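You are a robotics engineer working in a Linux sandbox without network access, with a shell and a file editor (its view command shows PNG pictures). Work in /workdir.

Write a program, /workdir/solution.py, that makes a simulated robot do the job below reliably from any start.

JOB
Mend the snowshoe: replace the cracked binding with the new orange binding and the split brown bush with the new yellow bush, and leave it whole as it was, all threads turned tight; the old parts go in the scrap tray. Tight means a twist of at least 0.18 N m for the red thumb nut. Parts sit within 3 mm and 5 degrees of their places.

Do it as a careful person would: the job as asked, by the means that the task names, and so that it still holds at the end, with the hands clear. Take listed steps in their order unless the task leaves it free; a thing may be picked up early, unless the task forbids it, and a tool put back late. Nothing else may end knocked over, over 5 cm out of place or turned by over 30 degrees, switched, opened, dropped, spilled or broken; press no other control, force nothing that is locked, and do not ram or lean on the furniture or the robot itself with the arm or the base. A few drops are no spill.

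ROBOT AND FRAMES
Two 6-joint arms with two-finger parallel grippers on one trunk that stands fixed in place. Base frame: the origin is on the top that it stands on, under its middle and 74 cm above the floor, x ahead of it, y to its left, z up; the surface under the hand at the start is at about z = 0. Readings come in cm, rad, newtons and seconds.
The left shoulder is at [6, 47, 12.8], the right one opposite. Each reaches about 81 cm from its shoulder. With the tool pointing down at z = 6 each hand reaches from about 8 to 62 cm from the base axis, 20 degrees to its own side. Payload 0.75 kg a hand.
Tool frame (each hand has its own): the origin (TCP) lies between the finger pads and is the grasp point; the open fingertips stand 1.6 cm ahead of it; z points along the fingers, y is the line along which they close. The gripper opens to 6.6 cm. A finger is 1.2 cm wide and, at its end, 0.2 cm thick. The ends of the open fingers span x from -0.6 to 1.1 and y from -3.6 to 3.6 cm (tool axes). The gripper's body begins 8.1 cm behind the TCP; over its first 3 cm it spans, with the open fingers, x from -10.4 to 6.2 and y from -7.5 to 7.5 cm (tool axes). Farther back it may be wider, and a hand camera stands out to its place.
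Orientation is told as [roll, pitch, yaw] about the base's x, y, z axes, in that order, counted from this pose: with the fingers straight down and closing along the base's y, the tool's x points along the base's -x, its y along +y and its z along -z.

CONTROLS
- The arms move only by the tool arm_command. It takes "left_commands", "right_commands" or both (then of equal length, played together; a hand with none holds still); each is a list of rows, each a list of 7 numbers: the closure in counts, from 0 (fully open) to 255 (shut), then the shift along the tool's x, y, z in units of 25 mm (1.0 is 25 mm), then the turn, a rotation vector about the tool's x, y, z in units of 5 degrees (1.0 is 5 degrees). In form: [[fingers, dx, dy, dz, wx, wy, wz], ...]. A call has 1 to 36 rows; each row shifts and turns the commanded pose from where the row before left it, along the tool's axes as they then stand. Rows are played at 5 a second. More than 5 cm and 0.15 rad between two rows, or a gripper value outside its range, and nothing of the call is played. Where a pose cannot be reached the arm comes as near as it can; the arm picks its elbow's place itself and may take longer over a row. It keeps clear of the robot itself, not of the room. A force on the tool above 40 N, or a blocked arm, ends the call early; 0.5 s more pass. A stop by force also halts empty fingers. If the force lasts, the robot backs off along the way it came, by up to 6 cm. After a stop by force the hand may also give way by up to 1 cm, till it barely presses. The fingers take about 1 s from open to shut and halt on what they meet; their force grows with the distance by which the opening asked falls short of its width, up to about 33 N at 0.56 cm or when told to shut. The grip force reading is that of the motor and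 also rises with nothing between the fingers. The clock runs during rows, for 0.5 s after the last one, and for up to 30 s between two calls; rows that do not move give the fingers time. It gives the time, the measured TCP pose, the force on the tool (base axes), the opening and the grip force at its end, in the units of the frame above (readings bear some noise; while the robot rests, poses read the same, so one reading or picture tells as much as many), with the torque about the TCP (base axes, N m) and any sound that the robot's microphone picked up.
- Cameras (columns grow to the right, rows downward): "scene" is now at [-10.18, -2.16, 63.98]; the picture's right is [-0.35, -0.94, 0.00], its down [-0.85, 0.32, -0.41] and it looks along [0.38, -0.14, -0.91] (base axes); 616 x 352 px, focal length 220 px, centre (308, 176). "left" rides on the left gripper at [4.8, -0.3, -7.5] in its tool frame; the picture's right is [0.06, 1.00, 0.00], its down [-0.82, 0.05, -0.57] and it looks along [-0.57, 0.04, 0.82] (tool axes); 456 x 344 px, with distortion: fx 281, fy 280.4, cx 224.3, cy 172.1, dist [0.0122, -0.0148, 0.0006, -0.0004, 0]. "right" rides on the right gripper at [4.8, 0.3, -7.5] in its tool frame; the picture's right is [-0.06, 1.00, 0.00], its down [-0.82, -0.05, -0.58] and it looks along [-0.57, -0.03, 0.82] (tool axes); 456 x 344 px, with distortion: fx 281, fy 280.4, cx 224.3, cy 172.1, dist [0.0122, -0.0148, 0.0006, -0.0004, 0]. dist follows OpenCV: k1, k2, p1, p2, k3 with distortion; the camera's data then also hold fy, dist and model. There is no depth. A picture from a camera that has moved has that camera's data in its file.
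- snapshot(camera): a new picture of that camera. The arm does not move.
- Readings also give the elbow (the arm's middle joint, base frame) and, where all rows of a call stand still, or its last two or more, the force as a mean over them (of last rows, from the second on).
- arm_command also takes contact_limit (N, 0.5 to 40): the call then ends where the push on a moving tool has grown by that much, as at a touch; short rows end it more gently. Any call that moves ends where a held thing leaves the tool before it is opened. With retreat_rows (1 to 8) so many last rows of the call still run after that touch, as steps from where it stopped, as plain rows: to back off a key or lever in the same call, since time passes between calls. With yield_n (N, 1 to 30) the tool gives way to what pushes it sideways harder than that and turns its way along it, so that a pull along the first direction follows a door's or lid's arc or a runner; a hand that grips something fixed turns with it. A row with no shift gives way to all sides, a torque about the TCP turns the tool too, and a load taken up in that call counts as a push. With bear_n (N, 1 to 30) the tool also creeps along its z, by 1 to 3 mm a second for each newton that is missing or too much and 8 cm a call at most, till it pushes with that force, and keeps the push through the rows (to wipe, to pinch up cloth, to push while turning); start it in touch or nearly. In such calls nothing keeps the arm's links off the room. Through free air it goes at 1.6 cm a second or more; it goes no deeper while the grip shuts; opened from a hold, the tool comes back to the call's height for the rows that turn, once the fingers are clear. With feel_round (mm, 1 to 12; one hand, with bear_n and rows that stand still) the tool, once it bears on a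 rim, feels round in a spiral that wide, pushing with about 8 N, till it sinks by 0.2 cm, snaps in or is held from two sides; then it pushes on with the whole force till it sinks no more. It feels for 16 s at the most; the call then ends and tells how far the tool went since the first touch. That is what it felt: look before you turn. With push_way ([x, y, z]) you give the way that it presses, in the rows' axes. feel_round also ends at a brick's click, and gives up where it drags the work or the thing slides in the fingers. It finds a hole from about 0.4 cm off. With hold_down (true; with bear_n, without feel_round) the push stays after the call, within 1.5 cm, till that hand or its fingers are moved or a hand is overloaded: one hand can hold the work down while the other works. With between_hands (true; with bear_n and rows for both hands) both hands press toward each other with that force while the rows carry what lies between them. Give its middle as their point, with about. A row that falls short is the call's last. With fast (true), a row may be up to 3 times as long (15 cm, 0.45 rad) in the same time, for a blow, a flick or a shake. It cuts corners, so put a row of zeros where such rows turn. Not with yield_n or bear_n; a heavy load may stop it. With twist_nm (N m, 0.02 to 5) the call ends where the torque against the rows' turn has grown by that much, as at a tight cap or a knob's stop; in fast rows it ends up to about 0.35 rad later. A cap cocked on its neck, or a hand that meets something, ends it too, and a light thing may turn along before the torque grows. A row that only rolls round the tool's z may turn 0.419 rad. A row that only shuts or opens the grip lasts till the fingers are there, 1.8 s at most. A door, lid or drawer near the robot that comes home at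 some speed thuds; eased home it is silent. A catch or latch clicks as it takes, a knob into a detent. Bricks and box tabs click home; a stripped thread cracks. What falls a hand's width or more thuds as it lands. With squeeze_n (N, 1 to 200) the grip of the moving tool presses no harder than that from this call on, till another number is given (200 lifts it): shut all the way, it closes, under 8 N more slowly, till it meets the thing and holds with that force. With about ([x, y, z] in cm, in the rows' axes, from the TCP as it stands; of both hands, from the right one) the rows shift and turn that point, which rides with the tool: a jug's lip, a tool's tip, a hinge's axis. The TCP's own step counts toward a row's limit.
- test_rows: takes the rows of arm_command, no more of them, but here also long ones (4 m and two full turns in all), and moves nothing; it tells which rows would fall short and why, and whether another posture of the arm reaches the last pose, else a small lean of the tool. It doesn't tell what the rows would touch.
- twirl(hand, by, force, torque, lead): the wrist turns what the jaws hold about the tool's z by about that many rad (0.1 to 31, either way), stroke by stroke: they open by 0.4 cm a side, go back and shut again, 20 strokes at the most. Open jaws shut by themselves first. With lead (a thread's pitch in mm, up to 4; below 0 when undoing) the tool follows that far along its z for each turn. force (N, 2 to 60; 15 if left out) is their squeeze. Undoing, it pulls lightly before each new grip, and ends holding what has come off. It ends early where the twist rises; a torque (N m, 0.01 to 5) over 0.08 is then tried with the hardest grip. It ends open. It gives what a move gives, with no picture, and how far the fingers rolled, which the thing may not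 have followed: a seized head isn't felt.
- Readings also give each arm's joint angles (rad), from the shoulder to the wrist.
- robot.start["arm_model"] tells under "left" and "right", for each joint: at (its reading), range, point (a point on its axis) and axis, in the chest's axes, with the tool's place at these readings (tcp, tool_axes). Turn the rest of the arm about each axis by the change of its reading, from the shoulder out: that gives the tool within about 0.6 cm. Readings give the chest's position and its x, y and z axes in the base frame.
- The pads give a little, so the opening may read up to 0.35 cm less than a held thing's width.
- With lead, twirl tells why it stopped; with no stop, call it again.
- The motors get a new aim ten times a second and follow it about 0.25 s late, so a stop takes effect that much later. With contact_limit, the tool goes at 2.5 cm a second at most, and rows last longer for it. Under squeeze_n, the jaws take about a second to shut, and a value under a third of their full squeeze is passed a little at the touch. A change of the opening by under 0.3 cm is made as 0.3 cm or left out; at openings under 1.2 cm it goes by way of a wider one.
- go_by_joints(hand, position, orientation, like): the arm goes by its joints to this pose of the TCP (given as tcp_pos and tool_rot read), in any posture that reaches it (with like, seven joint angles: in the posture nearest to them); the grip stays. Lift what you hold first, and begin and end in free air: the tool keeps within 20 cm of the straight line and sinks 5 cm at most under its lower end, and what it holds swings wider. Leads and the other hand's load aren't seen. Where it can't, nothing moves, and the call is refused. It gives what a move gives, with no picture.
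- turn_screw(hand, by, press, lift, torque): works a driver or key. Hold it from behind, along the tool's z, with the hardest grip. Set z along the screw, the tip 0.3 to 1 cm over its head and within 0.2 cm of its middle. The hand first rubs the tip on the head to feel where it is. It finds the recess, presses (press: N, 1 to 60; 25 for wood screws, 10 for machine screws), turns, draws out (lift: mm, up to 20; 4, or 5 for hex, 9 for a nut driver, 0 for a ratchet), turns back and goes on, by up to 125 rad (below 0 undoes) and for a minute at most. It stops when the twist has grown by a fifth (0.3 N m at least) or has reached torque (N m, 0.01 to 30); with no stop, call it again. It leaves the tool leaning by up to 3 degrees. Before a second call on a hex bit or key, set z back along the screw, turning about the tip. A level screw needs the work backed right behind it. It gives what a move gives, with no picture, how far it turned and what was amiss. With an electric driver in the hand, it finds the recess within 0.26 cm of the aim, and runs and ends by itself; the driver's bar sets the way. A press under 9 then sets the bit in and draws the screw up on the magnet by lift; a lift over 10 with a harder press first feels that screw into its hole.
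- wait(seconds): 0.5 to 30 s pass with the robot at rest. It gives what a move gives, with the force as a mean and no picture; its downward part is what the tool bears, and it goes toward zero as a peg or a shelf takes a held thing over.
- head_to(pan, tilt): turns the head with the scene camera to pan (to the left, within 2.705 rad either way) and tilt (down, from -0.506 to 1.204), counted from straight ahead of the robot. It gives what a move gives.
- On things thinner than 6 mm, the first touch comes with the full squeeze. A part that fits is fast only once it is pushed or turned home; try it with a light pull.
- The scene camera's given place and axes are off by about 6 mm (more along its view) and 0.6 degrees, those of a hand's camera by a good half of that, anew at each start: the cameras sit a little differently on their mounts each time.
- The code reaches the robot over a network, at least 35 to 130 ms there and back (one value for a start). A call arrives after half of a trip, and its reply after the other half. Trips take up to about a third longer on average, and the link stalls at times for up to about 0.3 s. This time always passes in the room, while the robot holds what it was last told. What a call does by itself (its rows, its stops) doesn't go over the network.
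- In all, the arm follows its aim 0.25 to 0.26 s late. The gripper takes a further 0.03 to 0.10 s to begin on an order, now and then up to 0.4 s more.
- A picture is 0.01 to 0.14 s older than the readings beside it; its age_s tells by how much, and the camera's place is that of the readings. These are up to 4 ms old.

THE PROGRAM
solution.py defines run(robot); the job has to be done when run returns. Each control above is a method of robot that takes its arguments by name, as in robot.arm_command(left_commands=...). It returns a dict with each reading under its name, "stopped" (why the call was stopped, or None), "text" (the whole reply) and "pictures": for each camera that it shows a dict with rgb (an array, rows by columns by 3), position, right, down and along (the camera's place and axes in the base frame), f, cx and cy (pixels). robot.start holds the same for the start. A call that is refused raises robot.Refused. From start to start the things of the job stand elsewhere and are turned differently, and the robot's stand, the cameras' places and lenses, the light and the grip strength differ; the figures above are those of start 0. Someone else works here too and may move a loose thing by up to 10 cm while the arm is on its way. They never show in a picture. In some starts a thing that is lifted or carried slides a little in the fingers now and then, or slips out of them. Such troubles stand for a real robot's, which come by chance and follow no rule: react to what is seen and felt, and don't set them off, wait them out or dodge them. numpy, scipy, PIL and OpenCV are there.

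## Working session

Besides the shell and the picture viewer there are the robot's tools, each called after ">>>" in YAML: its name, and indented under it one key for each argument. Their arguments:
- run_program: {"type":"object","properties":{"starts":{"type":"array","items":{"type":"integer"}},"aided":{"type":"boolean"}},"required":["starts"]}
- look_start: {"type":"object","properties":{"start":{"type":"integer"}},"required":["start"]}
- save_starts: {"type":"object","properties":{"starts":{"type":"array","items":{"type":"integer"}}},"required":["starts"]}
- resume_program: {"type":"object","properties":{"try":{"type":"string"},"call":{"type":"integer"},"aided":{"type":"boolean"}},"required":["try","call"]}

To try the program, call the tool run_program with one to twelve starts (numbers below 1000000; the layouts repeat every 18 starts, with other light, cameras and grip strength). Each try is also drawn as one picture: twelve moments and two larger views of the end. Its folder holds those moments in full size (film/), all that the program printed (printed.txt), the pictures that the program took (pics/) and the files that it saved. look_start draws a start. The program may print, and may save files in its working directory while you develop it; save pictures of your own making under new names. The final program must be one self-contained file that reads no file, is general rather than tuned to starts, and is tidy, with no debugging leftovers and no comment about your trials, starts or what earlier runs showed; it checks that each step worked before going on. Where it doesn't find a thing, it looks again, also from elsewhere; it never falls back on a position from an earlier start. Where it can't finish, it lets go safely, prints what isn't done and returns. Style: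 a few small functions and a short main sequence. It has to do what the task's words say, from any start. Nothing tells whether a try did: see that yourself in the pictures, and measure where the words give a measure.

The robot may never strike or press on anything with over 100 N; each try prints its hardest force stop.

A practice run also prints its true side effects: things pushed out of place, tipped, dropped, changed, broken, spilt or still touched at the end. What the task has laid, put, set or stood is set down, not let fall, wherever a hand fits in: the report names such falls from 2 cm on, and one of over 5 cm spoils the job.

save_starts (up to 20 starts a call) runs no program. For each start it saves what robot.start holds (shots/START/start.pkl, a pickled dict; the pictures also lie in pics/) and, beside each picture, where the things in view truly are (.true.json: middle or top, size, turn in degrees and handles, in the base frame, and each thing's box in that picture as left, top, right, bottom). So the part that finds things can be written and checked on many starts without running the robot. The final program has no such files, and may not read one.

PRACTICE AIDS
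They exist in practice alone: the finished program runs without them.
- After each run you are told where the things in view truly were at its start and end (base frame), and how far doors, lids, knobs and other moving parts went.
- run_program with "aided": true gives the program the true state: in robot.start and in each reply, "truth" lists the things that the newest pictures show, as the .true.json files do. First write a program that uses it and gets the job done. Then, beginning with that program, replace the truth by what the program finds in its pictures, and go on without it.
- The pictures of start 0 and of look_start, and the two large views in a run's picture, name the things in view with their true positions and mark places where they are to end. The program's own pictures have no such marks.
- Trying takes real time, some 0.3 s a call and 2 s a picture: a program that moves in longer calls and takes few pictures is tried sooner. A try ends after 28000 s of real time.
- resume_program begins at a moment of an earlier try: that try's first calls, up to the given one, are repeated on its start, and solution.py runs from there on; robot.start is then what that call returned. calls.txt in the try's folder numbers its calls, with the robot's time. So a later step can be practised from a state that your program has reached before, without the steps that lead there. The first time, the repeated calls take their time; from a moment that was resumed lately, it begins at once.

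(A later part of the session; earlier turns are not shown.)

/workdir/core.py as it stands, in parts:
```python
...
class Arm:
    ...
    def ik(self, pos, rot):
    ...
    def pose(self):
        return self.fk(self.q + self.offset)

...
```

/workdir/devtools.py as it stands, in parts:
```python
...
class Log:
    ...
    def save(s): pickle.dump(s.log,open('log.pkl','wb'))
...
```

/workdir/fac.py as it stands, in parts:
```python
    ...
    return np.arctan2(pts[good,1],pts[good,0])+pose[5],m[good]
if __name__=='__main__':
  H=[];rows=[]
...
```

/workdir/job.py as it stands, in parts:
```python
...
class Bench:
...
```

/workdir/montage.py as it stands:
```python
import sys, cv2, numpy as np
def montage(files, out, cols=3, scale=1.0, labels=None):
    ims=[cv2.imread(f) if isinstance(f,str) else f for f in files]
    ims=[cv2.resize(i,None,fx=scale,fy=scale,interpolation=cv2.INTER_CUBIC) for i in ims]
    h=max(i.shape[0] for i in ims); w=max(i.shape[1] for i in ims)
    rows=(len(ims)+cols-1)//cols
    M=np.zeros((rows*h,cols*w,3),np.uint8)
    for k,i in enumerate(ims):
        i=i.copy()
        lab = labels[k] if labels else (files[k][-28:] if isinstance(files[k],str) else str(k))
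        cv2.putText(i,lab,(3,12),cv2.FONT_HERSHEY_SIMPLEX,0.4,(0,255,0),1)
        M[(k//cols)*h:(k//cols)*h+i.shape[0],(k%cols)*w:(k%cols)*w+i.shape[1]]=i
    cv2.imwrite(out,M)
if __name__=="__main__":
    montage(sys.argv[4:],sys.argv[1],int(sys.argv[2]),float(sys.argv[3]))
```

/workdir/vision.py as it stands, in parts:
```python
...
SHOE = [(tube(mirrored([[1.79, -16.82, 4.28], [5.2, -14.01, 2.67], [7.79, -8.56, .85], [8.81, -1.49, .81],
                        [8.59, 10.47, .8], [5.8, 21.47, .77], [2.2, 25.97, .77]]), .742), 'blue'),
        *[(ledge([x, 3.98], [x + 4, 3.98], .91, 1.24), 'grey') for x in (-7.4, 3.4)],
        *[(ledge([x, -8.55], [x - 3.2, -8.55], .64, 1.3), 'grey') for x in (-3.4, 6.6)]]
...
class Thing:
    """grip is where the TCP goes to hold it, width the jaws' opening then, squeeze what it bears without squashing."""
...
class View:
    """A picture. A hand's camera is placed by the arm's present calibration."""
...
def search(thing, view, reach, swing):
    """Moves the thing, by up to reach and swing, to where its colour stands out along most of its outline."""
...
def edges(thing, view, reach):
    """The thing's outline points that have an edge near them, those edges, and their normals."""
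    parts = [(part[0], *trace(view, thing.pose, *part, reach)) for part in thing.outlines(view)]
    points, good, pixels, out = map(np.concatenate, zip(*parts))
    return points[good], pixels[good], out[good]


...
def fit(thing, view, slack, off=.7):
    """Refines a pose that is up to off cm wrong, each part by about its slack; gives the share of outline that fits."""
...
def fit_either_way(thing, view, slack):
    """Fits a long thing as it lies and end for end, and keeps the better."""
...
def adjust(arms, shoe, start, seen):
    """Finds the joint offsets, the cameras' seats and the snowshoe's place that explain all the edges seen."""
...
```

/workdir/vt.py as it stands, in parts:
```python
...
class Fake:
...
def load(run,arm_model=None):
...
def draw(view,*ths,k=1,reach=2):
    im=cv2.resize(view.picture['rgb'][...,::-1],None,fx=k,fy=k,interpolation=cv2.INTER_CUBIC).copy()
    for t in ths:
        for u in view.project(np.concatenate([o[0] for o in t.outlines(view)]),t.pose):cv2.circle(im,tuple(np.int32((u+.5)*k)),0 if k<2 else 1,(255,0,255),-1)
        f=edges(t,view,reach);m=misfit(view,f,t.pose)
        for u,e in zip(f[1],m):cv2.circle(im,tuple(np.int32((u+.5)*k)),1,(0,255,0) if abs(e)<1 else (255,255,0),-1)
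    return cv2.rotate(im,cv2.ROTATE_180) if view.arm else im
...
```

```bash
cd /workdir && cat vision.py
```

```text
import cv2
from core import *

# ---------------------------------------------------------------- shapes
# A shape is a list of (silhouette, colour). A silhouette takes the eye's place and gives
# outline points with their directions, the thing lying to the left. Lengths are in cm.


def mirrored(half):
    """Closes the right half of an outline."""
    half = np.array(half, float)
    return np.r_[half, half[::-1] * np.r_[-1, np.ones(half.shape[1] - 1)]]


def circle(radius, n=31):
    angles = np.arange(n) * 2 * np.pi / n
    return radius * np.c_[np.cos(angles), np.sin(angles)]


def spread(corners, gap, margin=0., closed=True):
    """Points along a polygon's sides, each with the direction of its side."""
    points, ways = [], []
    for a, b in zip(corners, np.roll(corners, -1, axis=0) if closed else corners[1:]):
        length = np.linalg.norm(b - a)
        n = max(round((length - 2 * margin) / gap), 1)
        along = margin + (np.arange(n) + .5) / n * (length - 2 * margin)
        points += [a + (b - a) * s / length for s in along]
        ways += [(b - a) / length] * n
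    return np.array(points), np.array(ways)


def prism(corners, low, high, gap=.4, margin=0., closed=True):
    """An upright prism: the foot of the walls that face the eye, the rim of the others."""
    points, ways = spread(np.array(corners, float), gap, margin, closed)

    def silhouette(eye):
        to_eye = eye[:2] - points
        faces_eye = to_eye[:, 0] * ways[:, 1] > to_eye[:, 1] * ways[:, 0]
        return np.c_[points, np.where(faces_eye, low, high)], np.c_[ways, 0 * faces_eye]
    return silhouette


def tube(corners, radius):
    points, ways = spread(corners, .5, .8)
    points, ways = np.r_[points, points], np.r_[ways, -ways]

    def silhouette(eye):
        out = np.cross(ways, eye - points)
        return points + radius * out / np.linalg.norm(out, axis=1, keepdims=True), ways
    return silhouette


def ledge(a, b, low, high):
    return prism([a, b], low, high, .25, closed=False)


def ring(radius, low, high, bore, colour):
    return [(prism(circle(radius), low, high), colour), (prism(circle(bore, 14)[::-1], high, high), 'light')]


FINGER = np.array([[-1.574, 1.782, 2], [-.884, .022, -1.671], [.072, -.044, -1.52], [1.266, .272, 2]])
SHOE = [(tube(mirrored([[1.79, -16.82, 4.28], [5.2, -14.01, 2.67], [7.79, -8.56, .85], [8.81, -1.49, .81],
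                        [8.59, 10.47, .8], [5.8, 21.47, .77], [2.2, 25.97, .77]]), .742), 'blue'),
        *[(ledge([x, 3.98], [x + 4, 3.98], .91, 1.24), 'grey') for x in (-7.4, 3.4)],
        *[(ledge([x, -8.55], [x - 3.2, -8.55], .64, 1.3), 'grey') for x in (-3.4, 6.6)]]
SOLE = prism(mirrored([[1.3, -6.5], [2.79, -4.9], [2.89, -1.38], [7.11, -1.38], [7.11, 1.38], [2.9, 1.38],
                       [2.76, 11.5], [1.3, 13.5]]), 0, .5, .3, .2)
HEEL_CUP = prism(mirrored([[2.72, 10.6], [2.38, 12.73], [.93, 13.56]]), 3.48, 3.48, .35, .25, closed=False)
BUCKLE = prism(mirrored([[1.08, 4.36], [1.08, 6.04]]), 5.15, 5.42, .2, .2)
TRAY = [(prism(mirrored([[12.5, -9.5], [13.5, -8.5], [13.5, 8.5], [12.5, 9.5]]), 0, 3.5, 1.), 'grey')]
NUT = ring(1.27, .37, 1.5, .31, 'red')
BUSH_WALL = [(prism(circle(1.1, 60)[19:42], 0, 0, closed=False), 'shaded yellow')]

# ---------------------------------------------------------------- seeing

WOOD = np.array([1, .78, .48])


def balanced(rgb):
    """Takes the colour cast out of a picture, going by the wood in it."""
    pixels = rgb[::4, ::4].reshape(-1, 3)
    pixels = pixels[(pixels[:, 0] > 70) & (pixels[:, 0] < 250)]
    hues = pixels / pixels[:, :1]
    hues = hues[(abs(hues - WOOD) < [1, .15, .22]).all(1)]
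    return rgb * np.float32(WOOD / np.median(hues, axis=0)) if len(hues) > 200 else rgb


def tint(rgb, colour):
    """How strongly pixels have the colour; a thing stands out from its ground by 1 or more."""
    light = rgb.max(-1) + 10
    r, g, b = np.moveaxis(rgb, -1, 0) / light
    shade, glare = np.log(265 / light), np.clip((rgb[..., 0] - 240) / 10, 0, 1)
    return np.maximum(0, {'blue': lambda: (b - r - .05) / .2,
                          'red': lambda: (r - 2 * g + b - .1) / .2,
                          'yellow': lambda: (2 * g - r - b - .1) / .15,
                          'shaded yellow': lambda: (g - b - .25) / .15,
                          'orange': lambda: (2 * r - 3 * g + b - .05 - 15 / light) / .2 + 1.2 * glare,
                          'brown': lambda: shade / .3 * (r - b > .2) * (g - b < .42) * (r - g < .45),
                          'grey': lambda: (.72 - abs(r - b + .07)) / .15,
                          'pale grey': lambda: (.72 - abs(r - b + .07)) / .15 + (2 - shade) / .5,
                          'light': lambda: (2 - shade) / .25,
                          'wood': lambda: (r - b - .08) / .12}[colour]())


class Thing:
    """grip is where the TCP goes to hold it, width the jaws' opening then, squeeze what it bears without squashing."""

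    def __init__(self, name, shape, pose=(0, 0, 0, 0, 0, 0), grip=(0, 0, 2), width=0., squeeze=200):
        self.name, self.shape, self.pose = name, shape, np.array(pose, float)
        self.grip, self.width, self.squeeze = np.array(grip, float), width, squeeze
        self.plan = shape[0][0](UP * 1e3)[0][:, :2]
        self.round = np.ptp(self.plan) < 3

    def at(self, *point):
        rot, origin = placed(self.pose)
        return origin + rot @ point

    def middle(self):
        return self.at(*self.plan.mean(0), 0)

    def outlines(self, view):
        rot, origin = placed(self.pose)
        eye = (view.frame()[1] - origin) @ rot
        return [(*silhouette(eye), colour) for silhouette, colour in self.shape]


class View:
    """A picture. A hand's camera is placed by the arm's present calibration."""

    def __init__(self, picture, arm=None):
        self.picture, self.arm = picture, arm
        self.rgb = balanced(cv2.GaussianBlur(picture['rgb'].astype(np.float32), (0, 0), .6))
        self.axes = Rot.from_matrix(np.transpose([picture[k] for k in ('right', 'down', 'along')])).as_matrix()
        self.eye = np.array(picture['position'], float)
        self.free = np.pad(np.ones(np.subtract(self.rgb.shape[:2], 8), np.float32), 4)
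        if arm:
            self.q = arm.q.copy()
            pos, rot = arm.fk(self.q)
            self.axes, self.eye = rot.T @ self.axes, (self.eye - pos) @ rot
            self.mask_fingers()

    def mask_fingers(self):
        pos, rot = self.arm.pose
        for side in (1, -1):
            corners = self.project((FINGER + [0, self.arm.gap / 2, 0]) * [1, side, 1], pose_of(rot @ DOWN, pos))
            corners[[0, 3]] += 20 * (corners[[0, 3]] - corners[[1, 2]])
            cv2.fillPoly(self.free, [np.int32(corners)], 0)
            cv2.polylines(self.free, [np.int32(corners)], False, 0, 5)

    def frame(self):
        if not self.arm:
            return self.axes, self.eye
        pos, rot = self.arm.fk(self.q + self.arm.offset)
        return rot @ turn(self.arm.mount[3:]) @ self.axes, pos + rot @ (self.eye + self.arm.mount[:3])

    def project(self, points, pose):
        """Pixels of points that are given in the frame of a pose, or of each of many poses."""
        (axes, eye), (rot, origin), lens = self.frame(), placed(pose), self.picture
        seen = points @ (rot.swapaxes(-1, -2) @ axes) + ((origin - eye) @ axes)[..., None, :]
        x, y = (np.clip(seen[..., i] / np.maximum(seen[..., 2], 1), -1.6, 1.6) for i in (0, 1))
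        k1, k2, p1, p2, _ = lens.get('dist', np.zeros(5))
        r2 = x * x + y * y
        bend = 1 + r2 * (k1 + r2 * k2) + 2 * (p1 * y + p2 * x)
        return np.stack([(x * bend + p2 * r2) * lens['f'] + lens['cx'],
                         (y * bend + p1 * r2) * lens.get('fy', lens['f']) + lens['cy']], -1)

    def normals(self, points, ways, pose):
        """Pixels of outline points, the outward direction at each, and the pixels to a cm there."""
        pixels = self.project(points, pose)
        along = (self.project(points + .02 * ways, pose) - pixels) / .02
        scale = np.linalg.norm(along, axis=-1, keepdims=True) + 1e-6
        return pixels, along[..., ::-1] * [-1, 1] / scale, scale


def sample(image, pixels):
    return cv2.remap(image, pixels.astype(np.float32), None, cv2.INTER_LINEAR)


def search(thing, view, reach, swing):
    """Moves the thing, by up to reach and swing, to where its colour stands out along most of its outline."""
    points, ways, colour = thing.outlines(view)[0]
    points, ways = (part[::len(part) // 70 + 1] for part in (points, ways))
    mine = tint(view.rgb, colour)
    inside, outside = mine * view.free, mine + 9 * (1 - view.free)
    rng = np.random.default_rng(0)
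    span = np.array([reach, reach, 0, 0, 0, swing])
    poses = thing.pose + span * rng.uniform(-1, 1, (int(np.clip(reach ** 2 * (20 + 40 * swing), 600, 20000)), 6))
    for step in (1.5, .8, .4, .2, .1):
        pixels, out, scale = view.normals(points, ways, poses)
        lead = sample(inside, pixels - .45 * scale * out) - sample(outside, pixels + .6 * scale * out)
        score = np.clip(lead, 0, 1).mean(1)
        best = poses[np.argsort(-score)[:30]]
        jitter = np.minimum(span, step * np.array([1, 1, 0, 0, 0, .12])) * rng.normal(size=(600, 6))
        poses = np.r_[best, np.repeat(best, 20, axis=0) + jitter]
    thing.pose = best[0]
    return score.max()


def trace(view, pose, points, ways, colour, reach):
    """For each outline point: whether an edge of the colour lies within reach pixels, where, and its normal."""
    pixels, out, _ = view.normals(points, ways, pose)
    steps = np.arange(-reach - 3, reach + 3.1, .5)
    lines = pixels[:, None] + out[:, None] * steps[:, None]
    rgb, free = sample(view.rgb, lines), sample(view.free, lines)[:, 6:-6]
    mine = tint(rgb, colour)
    fits = np.clip(np.minimum(mine[:, :-12] - mine[:, 12:], 3 * (mine[:, 4:-8] - mine[:, 8:-4])), 0, 1) * free
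    if colour in ('blue', 'grey'):
        fits *= tint(rgb[:, 12:], 'wood') > 1
    slope = np.linalg.norm(rgb[:, 7:-5] - rgb[:, 5:-7], axis=2)
    rows, best = np.arange(len(points)), (fits * slope)[:, 1:-1].argmax(1) + 1
    before, peak, after = (slope[rows, best + i] for i in (-1, 0, 1))
    good = (fits[rows, best] > .5) & (peak >= np.maximum(before, after)) & (peak > 6)
    shift = steps[best + 6] + .25 * (after - before) / np.maximum(2 * peak - before - after, 1e-3)
    return good, pixels + out * shift[:, None], out


def edges(thing, view, reach):
    """The thing's outline points that have an edge near them, those edges, and their normals."""
    parts = [(part[0], *trace(view, thing.pose, *part, reach)) for part in thing.outlines(view)]
    points, good, pixels, out = map(np.concatenate, zip(*parts))
    return points[good], pixels[good], out[good]


def misfit(view, found, pose):
    points, pixels, out = found
    return ((view.project(points, pose) - pixels) * out).sum(1)


def solve(misses, x, scatter, rounds):
    """Least squares that discounts misses beyond scatter and keeps x near zero."""
    for _ in range(rounds):
        miss = misses(x)
        slope = np.array([misses(x + nudge) - miss for nudge in 1e-3 * np.eye(len(x))]) / 1e-3
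        weighted = slope / (scatter ** 2 + miss ** 2)
        x = x - np.linalg.solve(weighted @ slope.T + np.eye(len(x)), weighted @ miss + x)
    return x, abs(misses(x))


def fit(thing, view, slack, off=.7):
    """Refines a pose that is up to off cm wrong, each part by about its slack; gives the share of outline that fits."""
    start, slack, x = thing.pose.copy(), np.array(slack, float), np.zeros(6)
    widest = off * view.picture['f'] / np.linalg.norm(view.frame()[1] - start[:3])
    for reach in [*np.geomspace(max(widest, 3), 2, 5).round(), 2]:
        found = edges(thing, view, reach)
        x, misses = solve(lambda x: misfit(view, found, start + slack * x), x, .3 * reach, 3)
        thing.pose = start + slack * x
    return (misses < 1.2).sum() / sum(len(part[0]) for part in thing.outlines(view))


def fit_either_way(thing, view, slack):
    """Fits a long thing as it lies and end for end, and keeps the better."""
    tries = []
    for thing.pose in (thing.pose, thing.pose - [0, 0, 0, 0, 0, np.copysign(np.pi, thing.pose[5])]):
        tries.append((fit(thing, view, slack), thing.pose))
    share, thing.pose = max(tries, key=lambda one: one[0])
    return share


def clutter(tray, view):
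    """How many square cm of the tray's floor are covered by something darker or browner."""
    pixels = view.project(np.mgrid[-10:10:.25, -7:7:.25, 0:1].T[0], tray.pose)
    blue = sample(view.rgb[..., 2], pixels)[sample(view.free, pixels) == 1]
    return (blue < .6 * np.median(blue)).sum() / 16


def adjust(arms, shoe, start, seen):
    """Finds the joint offsets, the cameras' seats and the snowshoe's place that explain all the edges seen."""
    def misses(x):
        for arm, part in zip(arms, (x[:12], x[12:24])):
            arm.offset, arm.mount = .04 * part[:6], [.4, .4, .4, .006, .006, 0] * part[6:]
        shoe.pose = start + [1.5, 1.5, 0, 0, 0, .03] * x[24:]
        return np.concatenate([misfit(*part, shoe.pose) for part in seen])
    x = np.zeros(30)
    for scatter in (30, 8, 2, 1):
        x, miss = solve(misses, x, scatter, 2)
    return np.median(miss)
```

```bash
cd /workdir && cat core.py && cat dev.py && cat stub.sh && ls keep/278 && ls runs | tail -20
```

```text
import numpy as np
from scipy.spatial.transform import Rotation as Rot

# ---------------------------------------------------------------- the arms

DOWN = np.diag([-1., 1, -1])
LINK_TO_TOOL = np.array([[0., 0, 1], [0, 1, 0], [-1, 0, 0]])
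UP = np.array([0., 0, 1])
STRETCHED = .3              # the least bend of an elbow


def turn(vector):
    return Rot.from_rotvec(vector).as_matrix()


def turn_of(matrix):
    return Rot.from_matrix(matrix).as_rotvec()


def facing(yaw, pitch=0.):
    return turn(UP * yaw) @ turn([0, pitch, 0]) @ DOWN


def placed(pose):
    """Axes and origin of poses [x, y, z, tilt about x, tilt about y, yaw]."""
    return turn(pose[..., 3:] * [1, 1, 0]) @ turn(pose[..., 3:] * UP), pose[..., :3]


def pose_of(rot, origin):
    tilt = np.cross(UP, rot[:, 2])
    tilt *= np.arccos(np.clip(rot[2, 2], -1, 1)) / (np.linalg.norm(tilt) + 1e-9)
    return np.r_[origin, tilt + UP * turn_of(turn(-tilt) @ rot)]


class Arm:
    """One arm: q are its joints as read, offset what these readings are off by, aim the joints as commanded."""

    def __init__(self, robot, side):
        self.robot, self.side = robot, side
        model = robot.start['arm_model'][side]
        chain = np.array([model['point'][i] for i in (1, 3, 5)] + [model['tcp']])
        self.shoulder = chain[0] + np.round(robot.start['chest position'], 1)
        self.links = np.linalg.norm(np.diff(chain, axis=0), axis=1)
        self.offset, self.mount = np.zeros(6), np.zeros(6)
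        self.closure, self.load, self.grasp, self.other = 0, None, None, None
        self.read(robot.start)
        self.aim = self.ik(self.fk(self.q)[0] + .45 * UP, DOWN)

    def fk(self, q):
        upper = Rot.from_euler('ZY', q[..., :2]).as_matrix()
        fore = upper @ turn(q[..., 2:3] * [0, 1, 0])
        hand = fore @ Rot.from_euler('XYX', q[..., 3:]).as_matrix()
        pos = self.shoulder + sum(l * r[..., 0] for l, r in zip(self.links, (upper, fore, hand)))
        return pos, hand @ LINK_TO_TOOL

    def ik(self, pos, rot):
        a, b, c = self.links
        x, y, z = pos - c * rot[:, 2] - self.shoulder
        bend = np.arccos(np.clip((x * x + y * y + z * z - a * a - b * b) / (2 * a * b), -1, 1))
        lift = -np.arctan2(z, np.hypot(x, y)) - np.arctan2(b * np.sin(bend), a + b * np.cos(bend))
        fore = Rot.from_euler('ZY', [np.arctan2(y, x), lift + bend]).as_matrix()
        wrist = Rot.from_matrix(fore.T @ rot @ LINK_TO_TOOL.T).as_euler('XYX')
        return np.r_[np.arctan2(y, x), lift, bend, wrist]

    def read(self, reply):
        self.reply = reply
        rot = Rot.from_euler('xyz', reply[self.side + '_tool_rot']).as_matrix() @ DOWN
        self.q = self.ik(np.array(reply[self.side + '_tcp_pos']), rot)
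        self.gap = reply[self.side + '_finger_gap']

    @property
    def pose(self):
        return self.fk(self.q + self.offset)

    def joints(self, pos, rot):
        """Readings that put the tool at a pose; beyond its reach the tool leans outward."""
        pos = np.array(pos, float)
        across = np.cross(pos - self.shoulder, UP)
        for lean in np.arange(0, .8, .004):
            q = self.ik(pos, turn(across * lean / np.linalg.norm(across)) @ rot) - self.offset
            if min(q[2], q[2] + self.offset[2]) > STRETCHED:
                break
        q[5] = (q[5] + np.pi) % (2 * np.pi) - np.pi
        return q

    def lead(self, q, way):
        """How far the command has to run ahead of joints that go a way, against their friction and their load."""
        fore = self.links[1] * np.cos(q[1] + q[2]) / 40
        whole = fore + self.links[0] * np.cos(q[1]) / 40
        return (way * np.array([2, 17 * whole, 11 * fore, 2.5, 4, 3]) - [0, 15 * whole, 3 * fore, 0, 0, 0]) / 1000

    def send(self, rows, **options):
        for i in range(0, len(rows), 36):
            batch = [[self.closure, *map(float, row)] for row in rows[i:i + 36]]
            reply = self.robot.arm_command(**{self.side + '_commands': batch}, **options)
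            stopped = reply['stopped'] or 'now the measured' in reply['text']
            self.read(reply)
            self.other.read(reply)
            if stopped:
                self.other.aim = self.other.q.copy()
            if stopped or self.side + ' hand out of reach' in reply['text']:
                self.aim = self.q.copy()
                return False
        return True

    def play(self, aims, rest=1, **options):
        pos, rot = self.fk(np.array([self.aim, *aims]))
        back = rot[:-1].transpose(0, 2, 1)
        shifts = np.einsum('nij,nj->ni', back, np.diff(pos, axis=0)) / 2.5
        turns = np.degrees(turn_of(back @ rot[1:])) / 5
        self.aim = aims[-1].copy()
        return self.send([*np.round(np.c_[shifts, turns], 7), *np.zeros((rest, 6))], **options)

    def line(self, goal, step):
        ends = self.fk(np.array([self.q, goal]) + self.offset)[0] - self.shoulder
        polar = np.c_[np.hypot(*ends.T[:2]), np.arctan2(ends[:, 1], ends[:, 0]), ends[:, 2]]
        length = np.linalg.norm(np.diff(polar, axis=0) * [1, polar[:, 0].max(), 1])
        d = goal - self.q
        swing = abs(d[5] - d[0]) + abs(d[3]) + abs(d[1] + d[2] + d[4])
        path = [self.q]
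        for f in np.linspace(0, 1, int(max(length / step, swing / .125)) + 2)[1:]:
            r, angle, z = polar[0] + f * (polar[1] - polar[0])
            pos = self.shoulder + [r * np.cos(angle), r * np.sin(angle), z]
            path.append(self.joints(pos, self.fk(self.q + f * d + self.offset)[1]))

    def follow(self, path, rest=2, free=True, **options):
        """Leads the joints along a path. In free air, where they end also tells where the command truly stands."""
        way, aims = np.zeros(6), []
        moving = np.ptp(path, axis=0) > 5e-4
        for before, after in zip(path, path[1:]):
            way = np.where(moving & (abs(after - before) > 5e-5), np.sign(after - before), way)
            aims += [np.where(way, q + self.lead(q, way), self.aim) for q in ([after] if aims else [before, after])]
        done = self.play(aims, rest, **options)
        if done and free:
            self.aim += .6 * abs(way) * (self.q - path[-1])
        return done

    def move(self, pos, rot, step=3., **options):
        """Goes to a pose. A stretched arm's friction reads as a stopping force, so it goes on while it gains ground."""
        while True:
            to_go = np.linalg.norm(self.pose[0] - pos)
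            done = self.follow(self.line(self.joints(pos, rot), step), **options)
            if done or self.q[2] > 2 * STRETCHED or np.linalg.norm(self.pose[0] - pos) > to_go - .2:
                return done

    def settle(self, pos, rot, step=.4, **options):
        """Moves to a pose, and again where it lands a little off it."""
        for _ in range(3):
            self.move(pos, rot, step, **options)
            if self.is_at(pos) or self.pose[0][2] > pos[2] + .8:
                break

    def is_at(self, pos):
        return np.linalg.norm((self.pose[0] - pos) / [.12, .12, .25]) < 1

    def press(self, depth):
        """Aims under what the hand rests on; it pushes with some 20 N for each cm."""
        pos, rot = self.pose
        self.move(pos - depth * UP, rot, .4, free=False, rest=0)

    def relax(self):
        """Takes the strain off the joints, so that the hand neither presses nor creeps."""
        self.play([self.q + self.lead(self.q, 0)], 0)

    def roll(self, to, pace=.41, rest=1, **options):
        n = int(abs(to - self.aim[5]) / pace) + 1
        return self.play(np.linspace(self.aim, np.r_[self.aim[:5], to], n + 1)[1:], rest, **options)

    def jaws(self, closure, squeeze=200):
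        self.closure = closure
        self.send(np.zeros((1, 6)), squeeze_n=squeeze)

    def hold(self, thing):
        (pos, rot), (axes, origin) = self.pose, placed(thing.pose)
        self.load, self.grasp = thing, (rot.T @ axes, (origin - pos) @ rot)

    def load_pose(self):
        pos, rot = self.pose
        return pose_of(rot @ self.grasp[0], pos + rot @ self.grasp[1])

    def hand_for(self, pose):
        """The hand's pose that brings the held thing to a pose."""
        axes, origin = placed(pose)
        rot = axes @ self.grasp[0].T
        return origin - rot @ self.grasp[1], rot
"""Dev harness: runs job steps with a log file, checkpoints and truth comparisons."""
import collections, pickle, traceback, functools, copy
import job, vision, core
from job import *
np.set_printoptions(precision=2, suppress=True, linewidth=250)
class Log:
    def __init__(s, robot, n=0):
        s.r=robot; s.start=robot.start; s.Refused=robot.Refused; s.n=n; s.t=robot.start['time_s']; s.log=[]; s.truth=[]; s.f=open('log.txt','w'); s.depth=0; s.views=[]
    def say(s,*a): print(f'{s.n:4d} {s.t:6.1f}','  '*s.depth,*a,file=s.f,flush=True)
    def __getattr__(s,n):
        if n.startswith('__'): raise AttributeError(n)
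        def f(**k):
            r=getattr(s.r,n)(**k); s.n+=1; s.t=r.get('time_s',s.t)
            if 'truth' in r: tr=r['truth']; s.truth=[t for t in (tr if isinstance(tr,list) else tr['things']) if 'centre' in t]
            s.log.append((s.n,n,k,{a:b for a,b in r.items() if a!='pictures'}))
            for l in r['text'].split('\n'):
                if n!='snapshot' and l and not l.startswith(('time_s','left_','right_','chest','head','left joints allow','right joints allow','stops so far')): s.say('!!',l[:200])
            return r
        return f
NAMES={'snowshoe':('blue snowshoe',4.6,None),'orange binding':('orange binding',3.5,2.7),'cracked binding':('cracked binding',3.5,2.7),'scrap tray':('scrap tray',0,None),'nut':('red thumb nut',0,.75),'new bush':('yellow bush',0,.6),'sound bush':('yellow bush',0,.6),'split bush':('brown bush',0,.6)}
def true_pose(R,thing):
    n,off,h=NAMES[thing.name];c=[t for t in R.truth if n in t['name']]
    if not c: return None
    t=min(c,key=lambda t:span(np.array(t['centre']),thing.pose));y=np.radians(t['yaw']+90)
    return np.r_[np.array(t['centre'][:2])-off*np.array([-np.sin(y),np.cos(y)]),0 if h is None else t['centre'][2]-h,np.radians(t.get('tilt',0)),0,y]
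def hand(a):
    p,r=a.pose;x=a.reply
    return f"{a.side[0]} {p} tilt{np.round(np.degrees(r[:2,2]),1)} q5={a.q[5]:.2f} e={np.round(1000*(a.aim-a.q)).astype(int)} Fz={x[a.side+'_contact_force'][2]} Tz={x[a.side+'_ft_torque'][2]} gap={a.gap}"
def instrument(R,bench):
    def wrap(mod,name,after=None,enter=True):
        f=getattr(mod,name)
        @functools.wraps(f)
        def g(*a,**k):
            if enter: R.say(name,*[x.name if isinstance(x,Thing) else x.side if isinstance(x,Arm) else np.round(x,2) for x in a if isinstance(x,(Thing,Arm,np.ndarray))]);R.depth+=1
            try: out=f(*a,**k)
            except Exception as e:
                if enter: R.say('raised',repr(e))
                raise
            finally: R.depth-=enter
            if after: after(out,*a,**k)
            return out
        setattr(mod,name,g)
    def fitted(out,t,v,*a,**k):
        p=true_pose(R,t);v.arm and R.views.append((R.n,v.arm.side,v.q,v.arm.gap,v.arm.offset.copy(),v.arm.mount.copy(),t.name,t.pose.copy(),out,bench.shoe.pose.copy(),R.truth))
        R.say(f'fit {t.name} {out:.2f}',t.pose[:3],np.round(np.degrees(t.pose[3:]),1),'' if p is None else f'err {np.round(10*(t.pose-p)[:3],1)} truetilt {np.degrees(p[3]):.0f}')
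    for n in 'survey find sight_shoe calibrate grasp set_down slip_on scrap mount pin_shoe drag_shoe unscrew screw_on is_seated fasten park put_aside'.split(): wrap(job,n)
    wrap(job,'fit',fitted,False);wrap(job,'fit_either_way',lambda out,t,v,*a:fitted(out,t,v),False)
    wrap(job,'search',lambda out,t,v,reach,sw: (reach>1 or out<.3) and R.say(f'search {t.name} r{reach} {out:.2f}',t.pose[[0,1,5]]),False)
    wrap(job,'adjust',lambda out,*a: R.say(f'adjust {out:.2f}',bench.shoe.pose[[0,1,5]]),False)
    wrap(Arm,'move',lambda out,a,p,*x,**k: R.say('mv',hand(a),'miss',np.round(10*(a.pose[0]-p),1)),False)
    wrap(Arm,'roll',lambda out,a,*x,**k: R.say('roll',hand(a)),False)
    wrap(Arm,'jaws',lambda out,a,c,*x,**k: c==255 and R.say('shut',hand(a)),False)
def state(b):
    i=b.things.index
    return copy.deepcopy(dict(arms=[{k:(i(v) if k=='load' and v else v) for k,v in a.__dict__.items() if k not in('robot','other')} for a in b.arms],poses=[t.pose for t in b.things],seats={i(t):s for t,s in b.seats.items()},mounted=[i(t) for t in b.mounted],home=b.home))
def restore(b,s):
    for a,d in zip(b.arms,s['arms']): a.__dict__.update(d)
    for t,p in zip(b.things,s['poses']): t.pose=p
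    b.seats={b.things[i]:x for i,x in s['seats'].items()};b.mounted={b.things[i] for i in s['mounted']};b.home=s.get('home',b.shoe.pose-s.get('dragged',np.zeros(6)))
def injector(R,mode,seed):
    """Practice only: lets each part go once on its way from its seat and once on its way back."""
    rng=np.random.default_rng(seed);done=set();send=Arm.send
    def faulty(a,rows,**o):
        t=a.load;rows=np.array(rows)
        if t and a.closure==255:
            lift=rows[:,2].sum()<-1.2 and np.linalg.norm(rows[:,:2].sum(0))<1;carry=np.linalg.norm(rows[:,:2].sum(0))>3
            key=(id(t),R.step)
            if key not in done and (lift if mode=='lift' else carry) and rng.random()<(1 if mode=='lift' else .5):
                done.add(key);k=int(rng.integers(4,7)) if mode=='lift' else int(rng.uniform(.2,1)*len(rows))
                R.say('INJECT',t.name,k,len(rows));slack=int(255*(1-(a.gap+.75)/6.6))
                batch=[[slack if k<=i<k+3 else 255,*map(float,r)] for i,r in enumerate([*rows[:30],*np.zeros((5,6))])]
                reply=R.arm_command(**{a.side+'_commands':batch})
                for x in(a,a.other):
                    x.read(reply)
                    if reply['stopped'] or len(rows)>30: x.aim=x.q.copy()
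                tr=[x for x in R.truth if NAMES[t.name][0] in x['name']];R.say('LANDED',*[(x['centre'],x.get('tilt')) for x in tr])
                return False
        return send(a,rows,**o)
    Arm.send=faulty
def go(robot,first=0,last=99,source=None,extra=None,inject=None,prepare=None):
    n=0
    if source:
        n,s,model=pickle.load(open(f'/workdir/runs/{source}/ck{first}.pkl','rb'));robot.start.setdefault('arm_model',model)
    R=Log(robot,n);b=Bench(R)
    if source: restore(b,s)
    for h in b.heights.values(): h+=[3.72]*(first>1)
    if prepare:
        for a in b.arms: a.read(robot.start)
        prepare(b,R)
    instrument(R,b);marks=[]
    if inject=='trust':
        seated=job.is_seated
        def lenient(bench,part):
            was=part in bench.mounted
            if not seated(bench,part) and was and part not in bench.nuts: R.say('DOUBT',part.name);print('doubt',part.name,R.n);bench.mounted.add(part)
            return part in bench.mounted
        job.is_seated=lenient;inject=None
    if inject=='steal':
        mounted=job.mount;stolen=set()
        def stealing(bench,thing):
            mounted(bench,thing)
            if thing is (bench.old_bush,bench.new_bush)[int(100*abs(robot.start['left_tcp_pos'][0]))%2] and not stolen:
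                stolen.add(thing);R.say('STEAL',thing.name);print('steal',thing.name,R.n)
                job.park(bench,thing);thing.pose=bench.seat(thing);bench.mounted.add(thing)
        job.mount=stealing;inject=None
    if inject=='miss':
        seen=collections.Counter();grip=job.grip_nut;when=int(100*abs(robot.start['left_tcp_pos'][0]))%7+2
        def faulty(arm,nut):
            seen[id(nut),R.step]+=1
            if seen[id(nut),R.step]==when: raise Missed('pretended')
            grip(arm,nut)
        job.grip_nut=faulty
    elif inject: injector(R,inject,int(100*abs(robot.start['left_tcp_pos'][0])))
    try:
        for k,step in list(enumerate(job.STEPS))[first:last]:
            pickle.dump((R.n,state(b),robot.start['arm_model']),open(f'ck{k}.pkl','wb'));R.say('=====',k,step.__name__);marks.append(f'{k}@{R.n}')
            R.step=k;step(b)
        if extra: extra(b,R)
        print('done',R.n,R.t,*marks)
    except Exception as e:
        print('FAILED',R.n,R.t,repr(e),*marks);R.say(traceback.format_exc())
    try:
        if last==99: clear_hands(b)
    finally: pickle.dump((R.log,R.views),open('log.pkl','wb'))
#!/bin/bash
# stub.sh "args for dev.go"
printf "import sys; sys.path.insert(0,'/workdir')\nimport dev\ndef run(robot): dev.go(robot$1)\n" > /workdir/solution.py
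000_left.json
000_left.png
000_right.json
000_right.png
000_scene.json
000_scene.png
005_scene.json
005_scene.png
007_right.json
007_right.png
010_right.json
010_right.png
013_right.json
013_right.png
015_right.json
015_right.png
018_right.json
018_right.png
021_right.json
021_right.png
023_right.json
023_right.png
027_left.json
027_left.png
030_left.json
030_left.png
033_left.json
033_left.png
037_left.json
037_left.png
040_left.json
040_left.png
042_left.json
042_left.png
046_right.json
046_right.png
049_right.json
049_right.png
051_right.json
051_right.png
054_right.json
054_right.png
062_right.json
062_right.png
071_right.json
071_right.png
080_right.json
080_right.png
088_right.json
088_right.png
097_right.json
097_right.png
107_right.json
107_right.png
115_right.json
115_right.png
123_right.json
123_right.png
131_right.json
131_right.png
149_right.json
149_right.png
151_right.json
151_right.png
160_right.json
160_right.png
168_right.json
168_right.png
176_right.json
176_right.png
184_right.json
184_right.png
193_right.json
193_right.png
202_right.json
202_right.png
210_right.json
210_right.png
219_right.json
219_right.png
234_right.json
234_right.png
236_right.json
236_right.png
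240_right.json
240_right.png
256_right.json
256_right.png
261_right.json
261_right.png
276_left.json
276_left.png
278_left.json
278_left.png
282_left.json
282_left.png
297_left.json
297_left.png
301_right.json
301_right.png
305_right.json
305_right.png
316_right.json
316_right.png
318_right.json
318_right.png
322_right.json
322_right.png
327_right.json
327_right.png
331_right.json
331_right.png
337_right.json
337_right.png
341_right.json
341_right.png
346_right.json
346_right.png
350_right.json
350_right.png
356_right.json
356_right.png
360_right.json
360_right.png
046_start272
047_start222
048_start222
049_start222
050_start222
051_start222
052_start262
053_start269
054_start273
054_start274
054_start275
054_start276
054_start277
054_start278
054_start279
054_start280
054_start281
054_start282
054_start283
054_start284
```

```bash
cd /workdir && python3 -c "
from PIL import Image
ims=[Image.open(f'keep/278/{n}_right.png') for n in (316,318,322,327)]
W=Image.new('RGB',(912,688))
for i,m in enumerate(ims): W.paste(m,(456*(i%2),344*(i//2)))
W.save('tmp.png')"; cat runs/054_start278/printed.txt; ls runs/054_start278; cat lv.py; cat vt.py
```

```text
Trying again: the cracked binding slipped out.
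Trying again: the cracked binding is not under the hand.
Trying again: the cracked binding is not under the hand.
Trying again: the cracked binding is not under the hand.
Trying again: the cracked binding is not under the hand.
Stopped: the cracked binding is not under the hand. Not done: scrap cracked binding, fit new binding, fit bushes, fit and tighten nuts, put shoe back
calls.txt
film
film.png
pics
printed.txt
solution.py
"""Rebuilds the logged views of a dev run: lv(run) -> list of (n, view, name, pose, share, shoe pose, truth)."""
import pickle,json,glob,os
from vt import *
from job import Bench
def lv(run,want=None):
    log,views=pickle.load(open(f'runs/{run}/log.pkl','rb'))
    model=pickle.load(open(sorted(glob.glob(f'runs/{run}/ck*.pkl'))[0],'rb'))[2]
    st=dict(log[0][3],arm_model=model);out=[]
    st.setdefault('chest position',[0,0,12.8])
    files=sorted((int(os.path.basename(f).split('_')[0]),f[:-4]) for f in glob.glob(f'runs/{run}/pics/*.png'))
    files=dict(zip([n for n,name,k,r in log if name=='snapshot'][::-1],[f for _,f in files][::-1]))
    for n,side,q,gap,offset,mount,name,pose,share,shoe,truth in views:
        if want and not want(n,name): continue
        a=Arm(Fake(st),side);a.q,a.gap,a.offset,a.mount=q,gap,offset,mount
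        f=files[n]
        p=json.load(open(f+'.json'));p['rgb']=cv2.imread(f+'.png')[...,::-1].copy()
        out.append((n,View(p,a),name,pose,share,shoe,truth))
    return out
def bench_things():
    b=Bench(Fake(pickle.load(open(glob.glob('shots/*/start.pkl')[0],'rb'))));return {t.name:t for t in b.things}
import pickle,glob,time
from vision import *
from devtools import things
from montage import montage
class Fake:
    def __init__(s,st):s.start=st
def load(run,arm_model=None):
    log=pickle.load(open(f'runs/{run}/log.pkl','rb'));st=log[0][2]
    if arm_model:st=dict(arm_model,**st)
    A={h:Arm(Fake(st),h) for h in('left','right')};V=[];T={}
    for n,k,r in log:
        if n!='snapshot' and 'left_tcp_pos' in r:
            for a in A.values():a.read(r)
        now={}
        for t in things(r.get('truth',[])):
            if 'centre' in t:T.setdefault(t['name'],t);now.setdefault(t['name'],[]).append(t)
        if n=='snapshot':
            v=View(r['pictures'][k['camera']],A.get(k['camera']));v.truth=now;V.append(v)
    return A,V,T
def tpose(t,off=0,z=0):
    y=np.radians(t['yaw']+90);return np.r_[np.array(t['centre'][:2])-off*np.array([-np.sin(y),np.cos(y)]),z,0,0,y]
def draw(view,*ths,k=1,reach=2):
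    im=cv2.resize(view.picture['rgb'][...,::-1],None,fx=k,fy=k,interpolation=cv2.INTER_CUBIC).copy()
    for t in ths:
        for u in view.project(np.concatenate([o[0] for o in t.outlines(view)]),t.pose):cv2.circle(im,tuple(np.int32((u+.5)*k)),0 if k<2 else 1,(255,0,255),-1)
        f=edges(t,view,reach);m=misfit(view,f,t.pose)
        for u,e in zip(f[1],m):cv2.circle(im,tuple(np.int32((u+.5)*k)),1,(0,255,0) if abs(e)<1 else (255,255,0),-1)
    return cv2.rotate(im,cv2.ROTATE_180) if view.arm else im
R17=[f'017_start{s}' for s in(2,3,6,8,10,11,12,14,16)]
np.set_printoptions(precision=2,suppress=True,linewidth=220)
```

View /workdir/tmp.png

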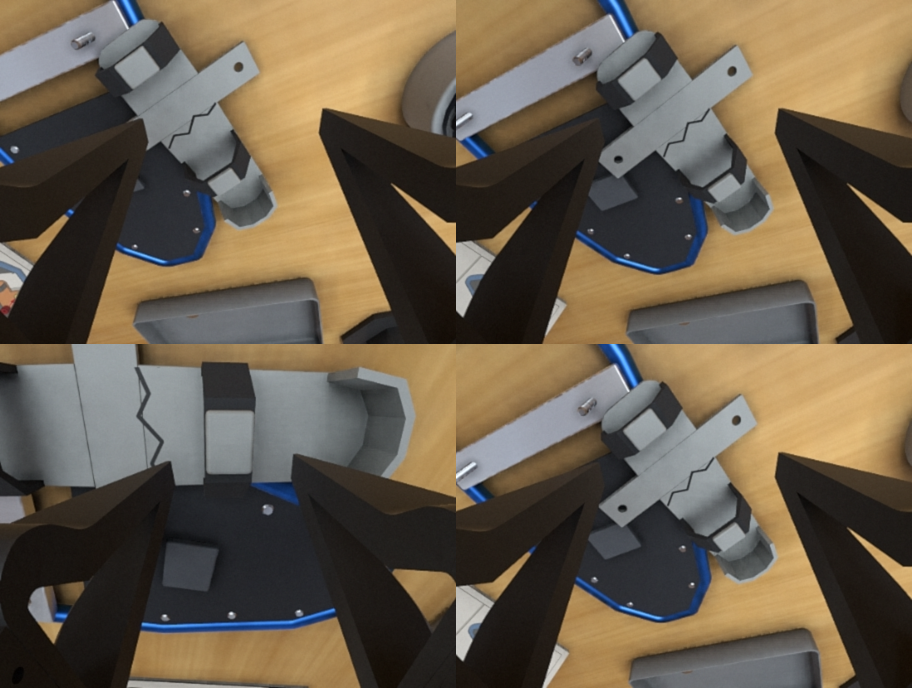

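>>> save_starts:
  starts: [278]

```text
shots/278: start.pkl, pics/000_scene.true.json, pics/000_right.true.json, pics/000_left.true.json
```

```bash
cd /workdir && for f in core vision job; do cp $f.py ${f}_v7.py; done; cat keep/278/316_right.json; sed -n 300,325p runs/054_start278/calls.txt | cut -c1-200; cat ed.py
```

```text
{"position": [16.62, -14.37, 22.76], "right": [-0.9542, 0.277, -0.1133], "down": [0.1694, 0.8119, 0.5587], "along": [0.2468, 0.514, -0.8216], "f": 281.0, "cx": 224.3, "cy": 172.1, "fy": 280.4, "dist": [0.0122, -0.0148, 0.0006, -0.0004, 0], "model": "radial", "age_s": 0.031}300 550.6 s arm_command
301 552.2 s arm_command
302 555.0 s arm_command
303 556.2 s arm_command
304 556.4 s snapshot
305 559.4 s arm_command
306 560.4 s arm_command
307 562.1 s arm_command
308 562.2 s snapshot
309 563.1 s arm_command
310 564.7 s arm_command
311 567.5 s arm_command
312 568.8 s arm_command
313 568.9 s snapshot
314 571.9 s arm_command
315 573.1 s arm_command
316 574.7 s arm_command
317 574.9 s snapshot
318 576.1 s arm_command
319 577.5 s arm_command
320 578.4 s arm_command
321 580.0 s arm_command
322 585.6 s arm_command
class Ed:
    def __init__(s,f): s.f=f; s.s=open(f).read()
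    def sub(s,a,b):
        assert s.s.count(a)>=1,a
        s.s=s.s.replace(a,b)
    def block(s,start,end,new):
        a=s.s.index(start);b=s.s.index(end,a) if end else len(s.s);s.s=s.s[:a]+new+s.s[b:]
    def save(s): open(s.f,'w').write(s.s)
```

```bash
cd /workdir && cat > prop.py <<'EOF'
"""Rebuilds the views of unaided run 278 from its pictures."""
import json,pickle
from vt import *
import job
st=pickle.load(open('shots/278/start.pkl','rb'))
b=job.Bench(Fake(st))
seat={a.side:View(st['pictures'][a.side],a) for a in b.arms}
def view(n,side,gap=6.6):
    f=f'keep/278/{n:03d}_{side}';p=json.load(open(f+'.json'));p['rgb']=cv2.imread(f+'.png')[...,::-1].copy()
    if side=='scene': return View(p)
    a=getattr(b,side);ax=Rot.from_matrix(np.transpose([p[k] for k in('right','down','along')])).as_matrix()
    rot=ax@seat[side].axes.T;a.q=a.ik(np.array(p['position'])-rot@seat[side].eye,rot);a.gap=gap
    return View(p,a)
b.shoe.pose=np.array([35,0,0,0,0,0.]);search(b.shoe,view(5,'scene'),25,.5)
start,seen=b.shoe.pose.copy(),[]
for side,ns in(('right',(7,10,13,15,18,21,23)),('left',(27,30,33,37,40,42))):
    for i,n in enumerate(ns):
        v,p=view(n,side),Thing('s',SHOE,b.shoe.pose);search(p,v,*((3,.1) if i else(6,.2)))
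        if fit(p,v,[1,1,2,.06,.06,.05])>.04: seen.append((v,edges(p,v,2)));sc=adjust(b.arms,b.shoe,start,seen)
if __name__=='__main__':
    print(sc,b.shoe.pose)
    t=b.cracked;ims=[]
    for n in(316,318,327):
        v=view(n,'right');t.pose=np.array([22,-2,0,0,0,b.shoe.pose[5]]);s=search(t,v,14,1);p0=t.pose.copy()
        print(n,s,p0,fit_either_way(t,v,[1,1,.2,0,0,.1]),t.pose);ims.append(draw(v,t))
        for off in(.7,1,1.5):
            t.pose=p0.copy();print('  free',off,fit(t,v,[1,1,1.5,.15,.15,.1],off),t.pose)
        ims.append(draw(v,t))
    cv2.imwrite('tmp.png',np.vstack([np.hstack(ims[0::2]),np.hstack(ims[1::2])]))
EOF
python3 prop.py
```

```text
0.29875167897935195 [ 32.92 -14.22   0.     0.     0.     0.  ]
316 0.7283863 [24.22 -6.85  0.    0.    0.    0.18] 0.2809917355371901 [24.09 -7.02  0.29  0.    0.    0.17]
  free 0.7 0.47520661157024796 [23.93 -7.16  1.45 -0.08 -0.24  0.16]
  free 1 0.4669421487603306 [23.93 -7.16  1.44 -0.08 -0.24  0.16]
  free 1.5 0.4628099173553719 [23.93 -7.15  1.45 -0.07 -0.24  0.16]
318 0.74036515 [23.97 -6.71  0.    0.    0.    0.17] 0.24793388429752067 [24.27 -6.57  0.33  0.    0.    0.24]
  free 0.7 0.5785123966942148 [23.92 -7.19  1.48 -0.08 -0.25  0.16]
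  free 1 0.5619834710743802 [23.92 -7.19  1.47 -0.07 -0.25  0.16]
  free 1.5 0.5702479338842975 [23.92 -7.19  1.47 -0.07 -0.25  0.16]
327 0.75454575 [23.97 -6.61  0.    0.    0.    0.17] 0.2809917355371901 [24.22 -6.57  0.37  0.    0.    0.24]
  free 0.7 0.5826446280991735 [23.9  -7.2   1.46 -0.08 -0.25  0.16]
  free 1 0.5950413223140496 [23.9  -7.2   1.46 -0.08 -0.25  0.16]
  free 1.5 0.5950413223140496 [23.89 -7.2   1.47 -0.08 -0.25  0.16]
```

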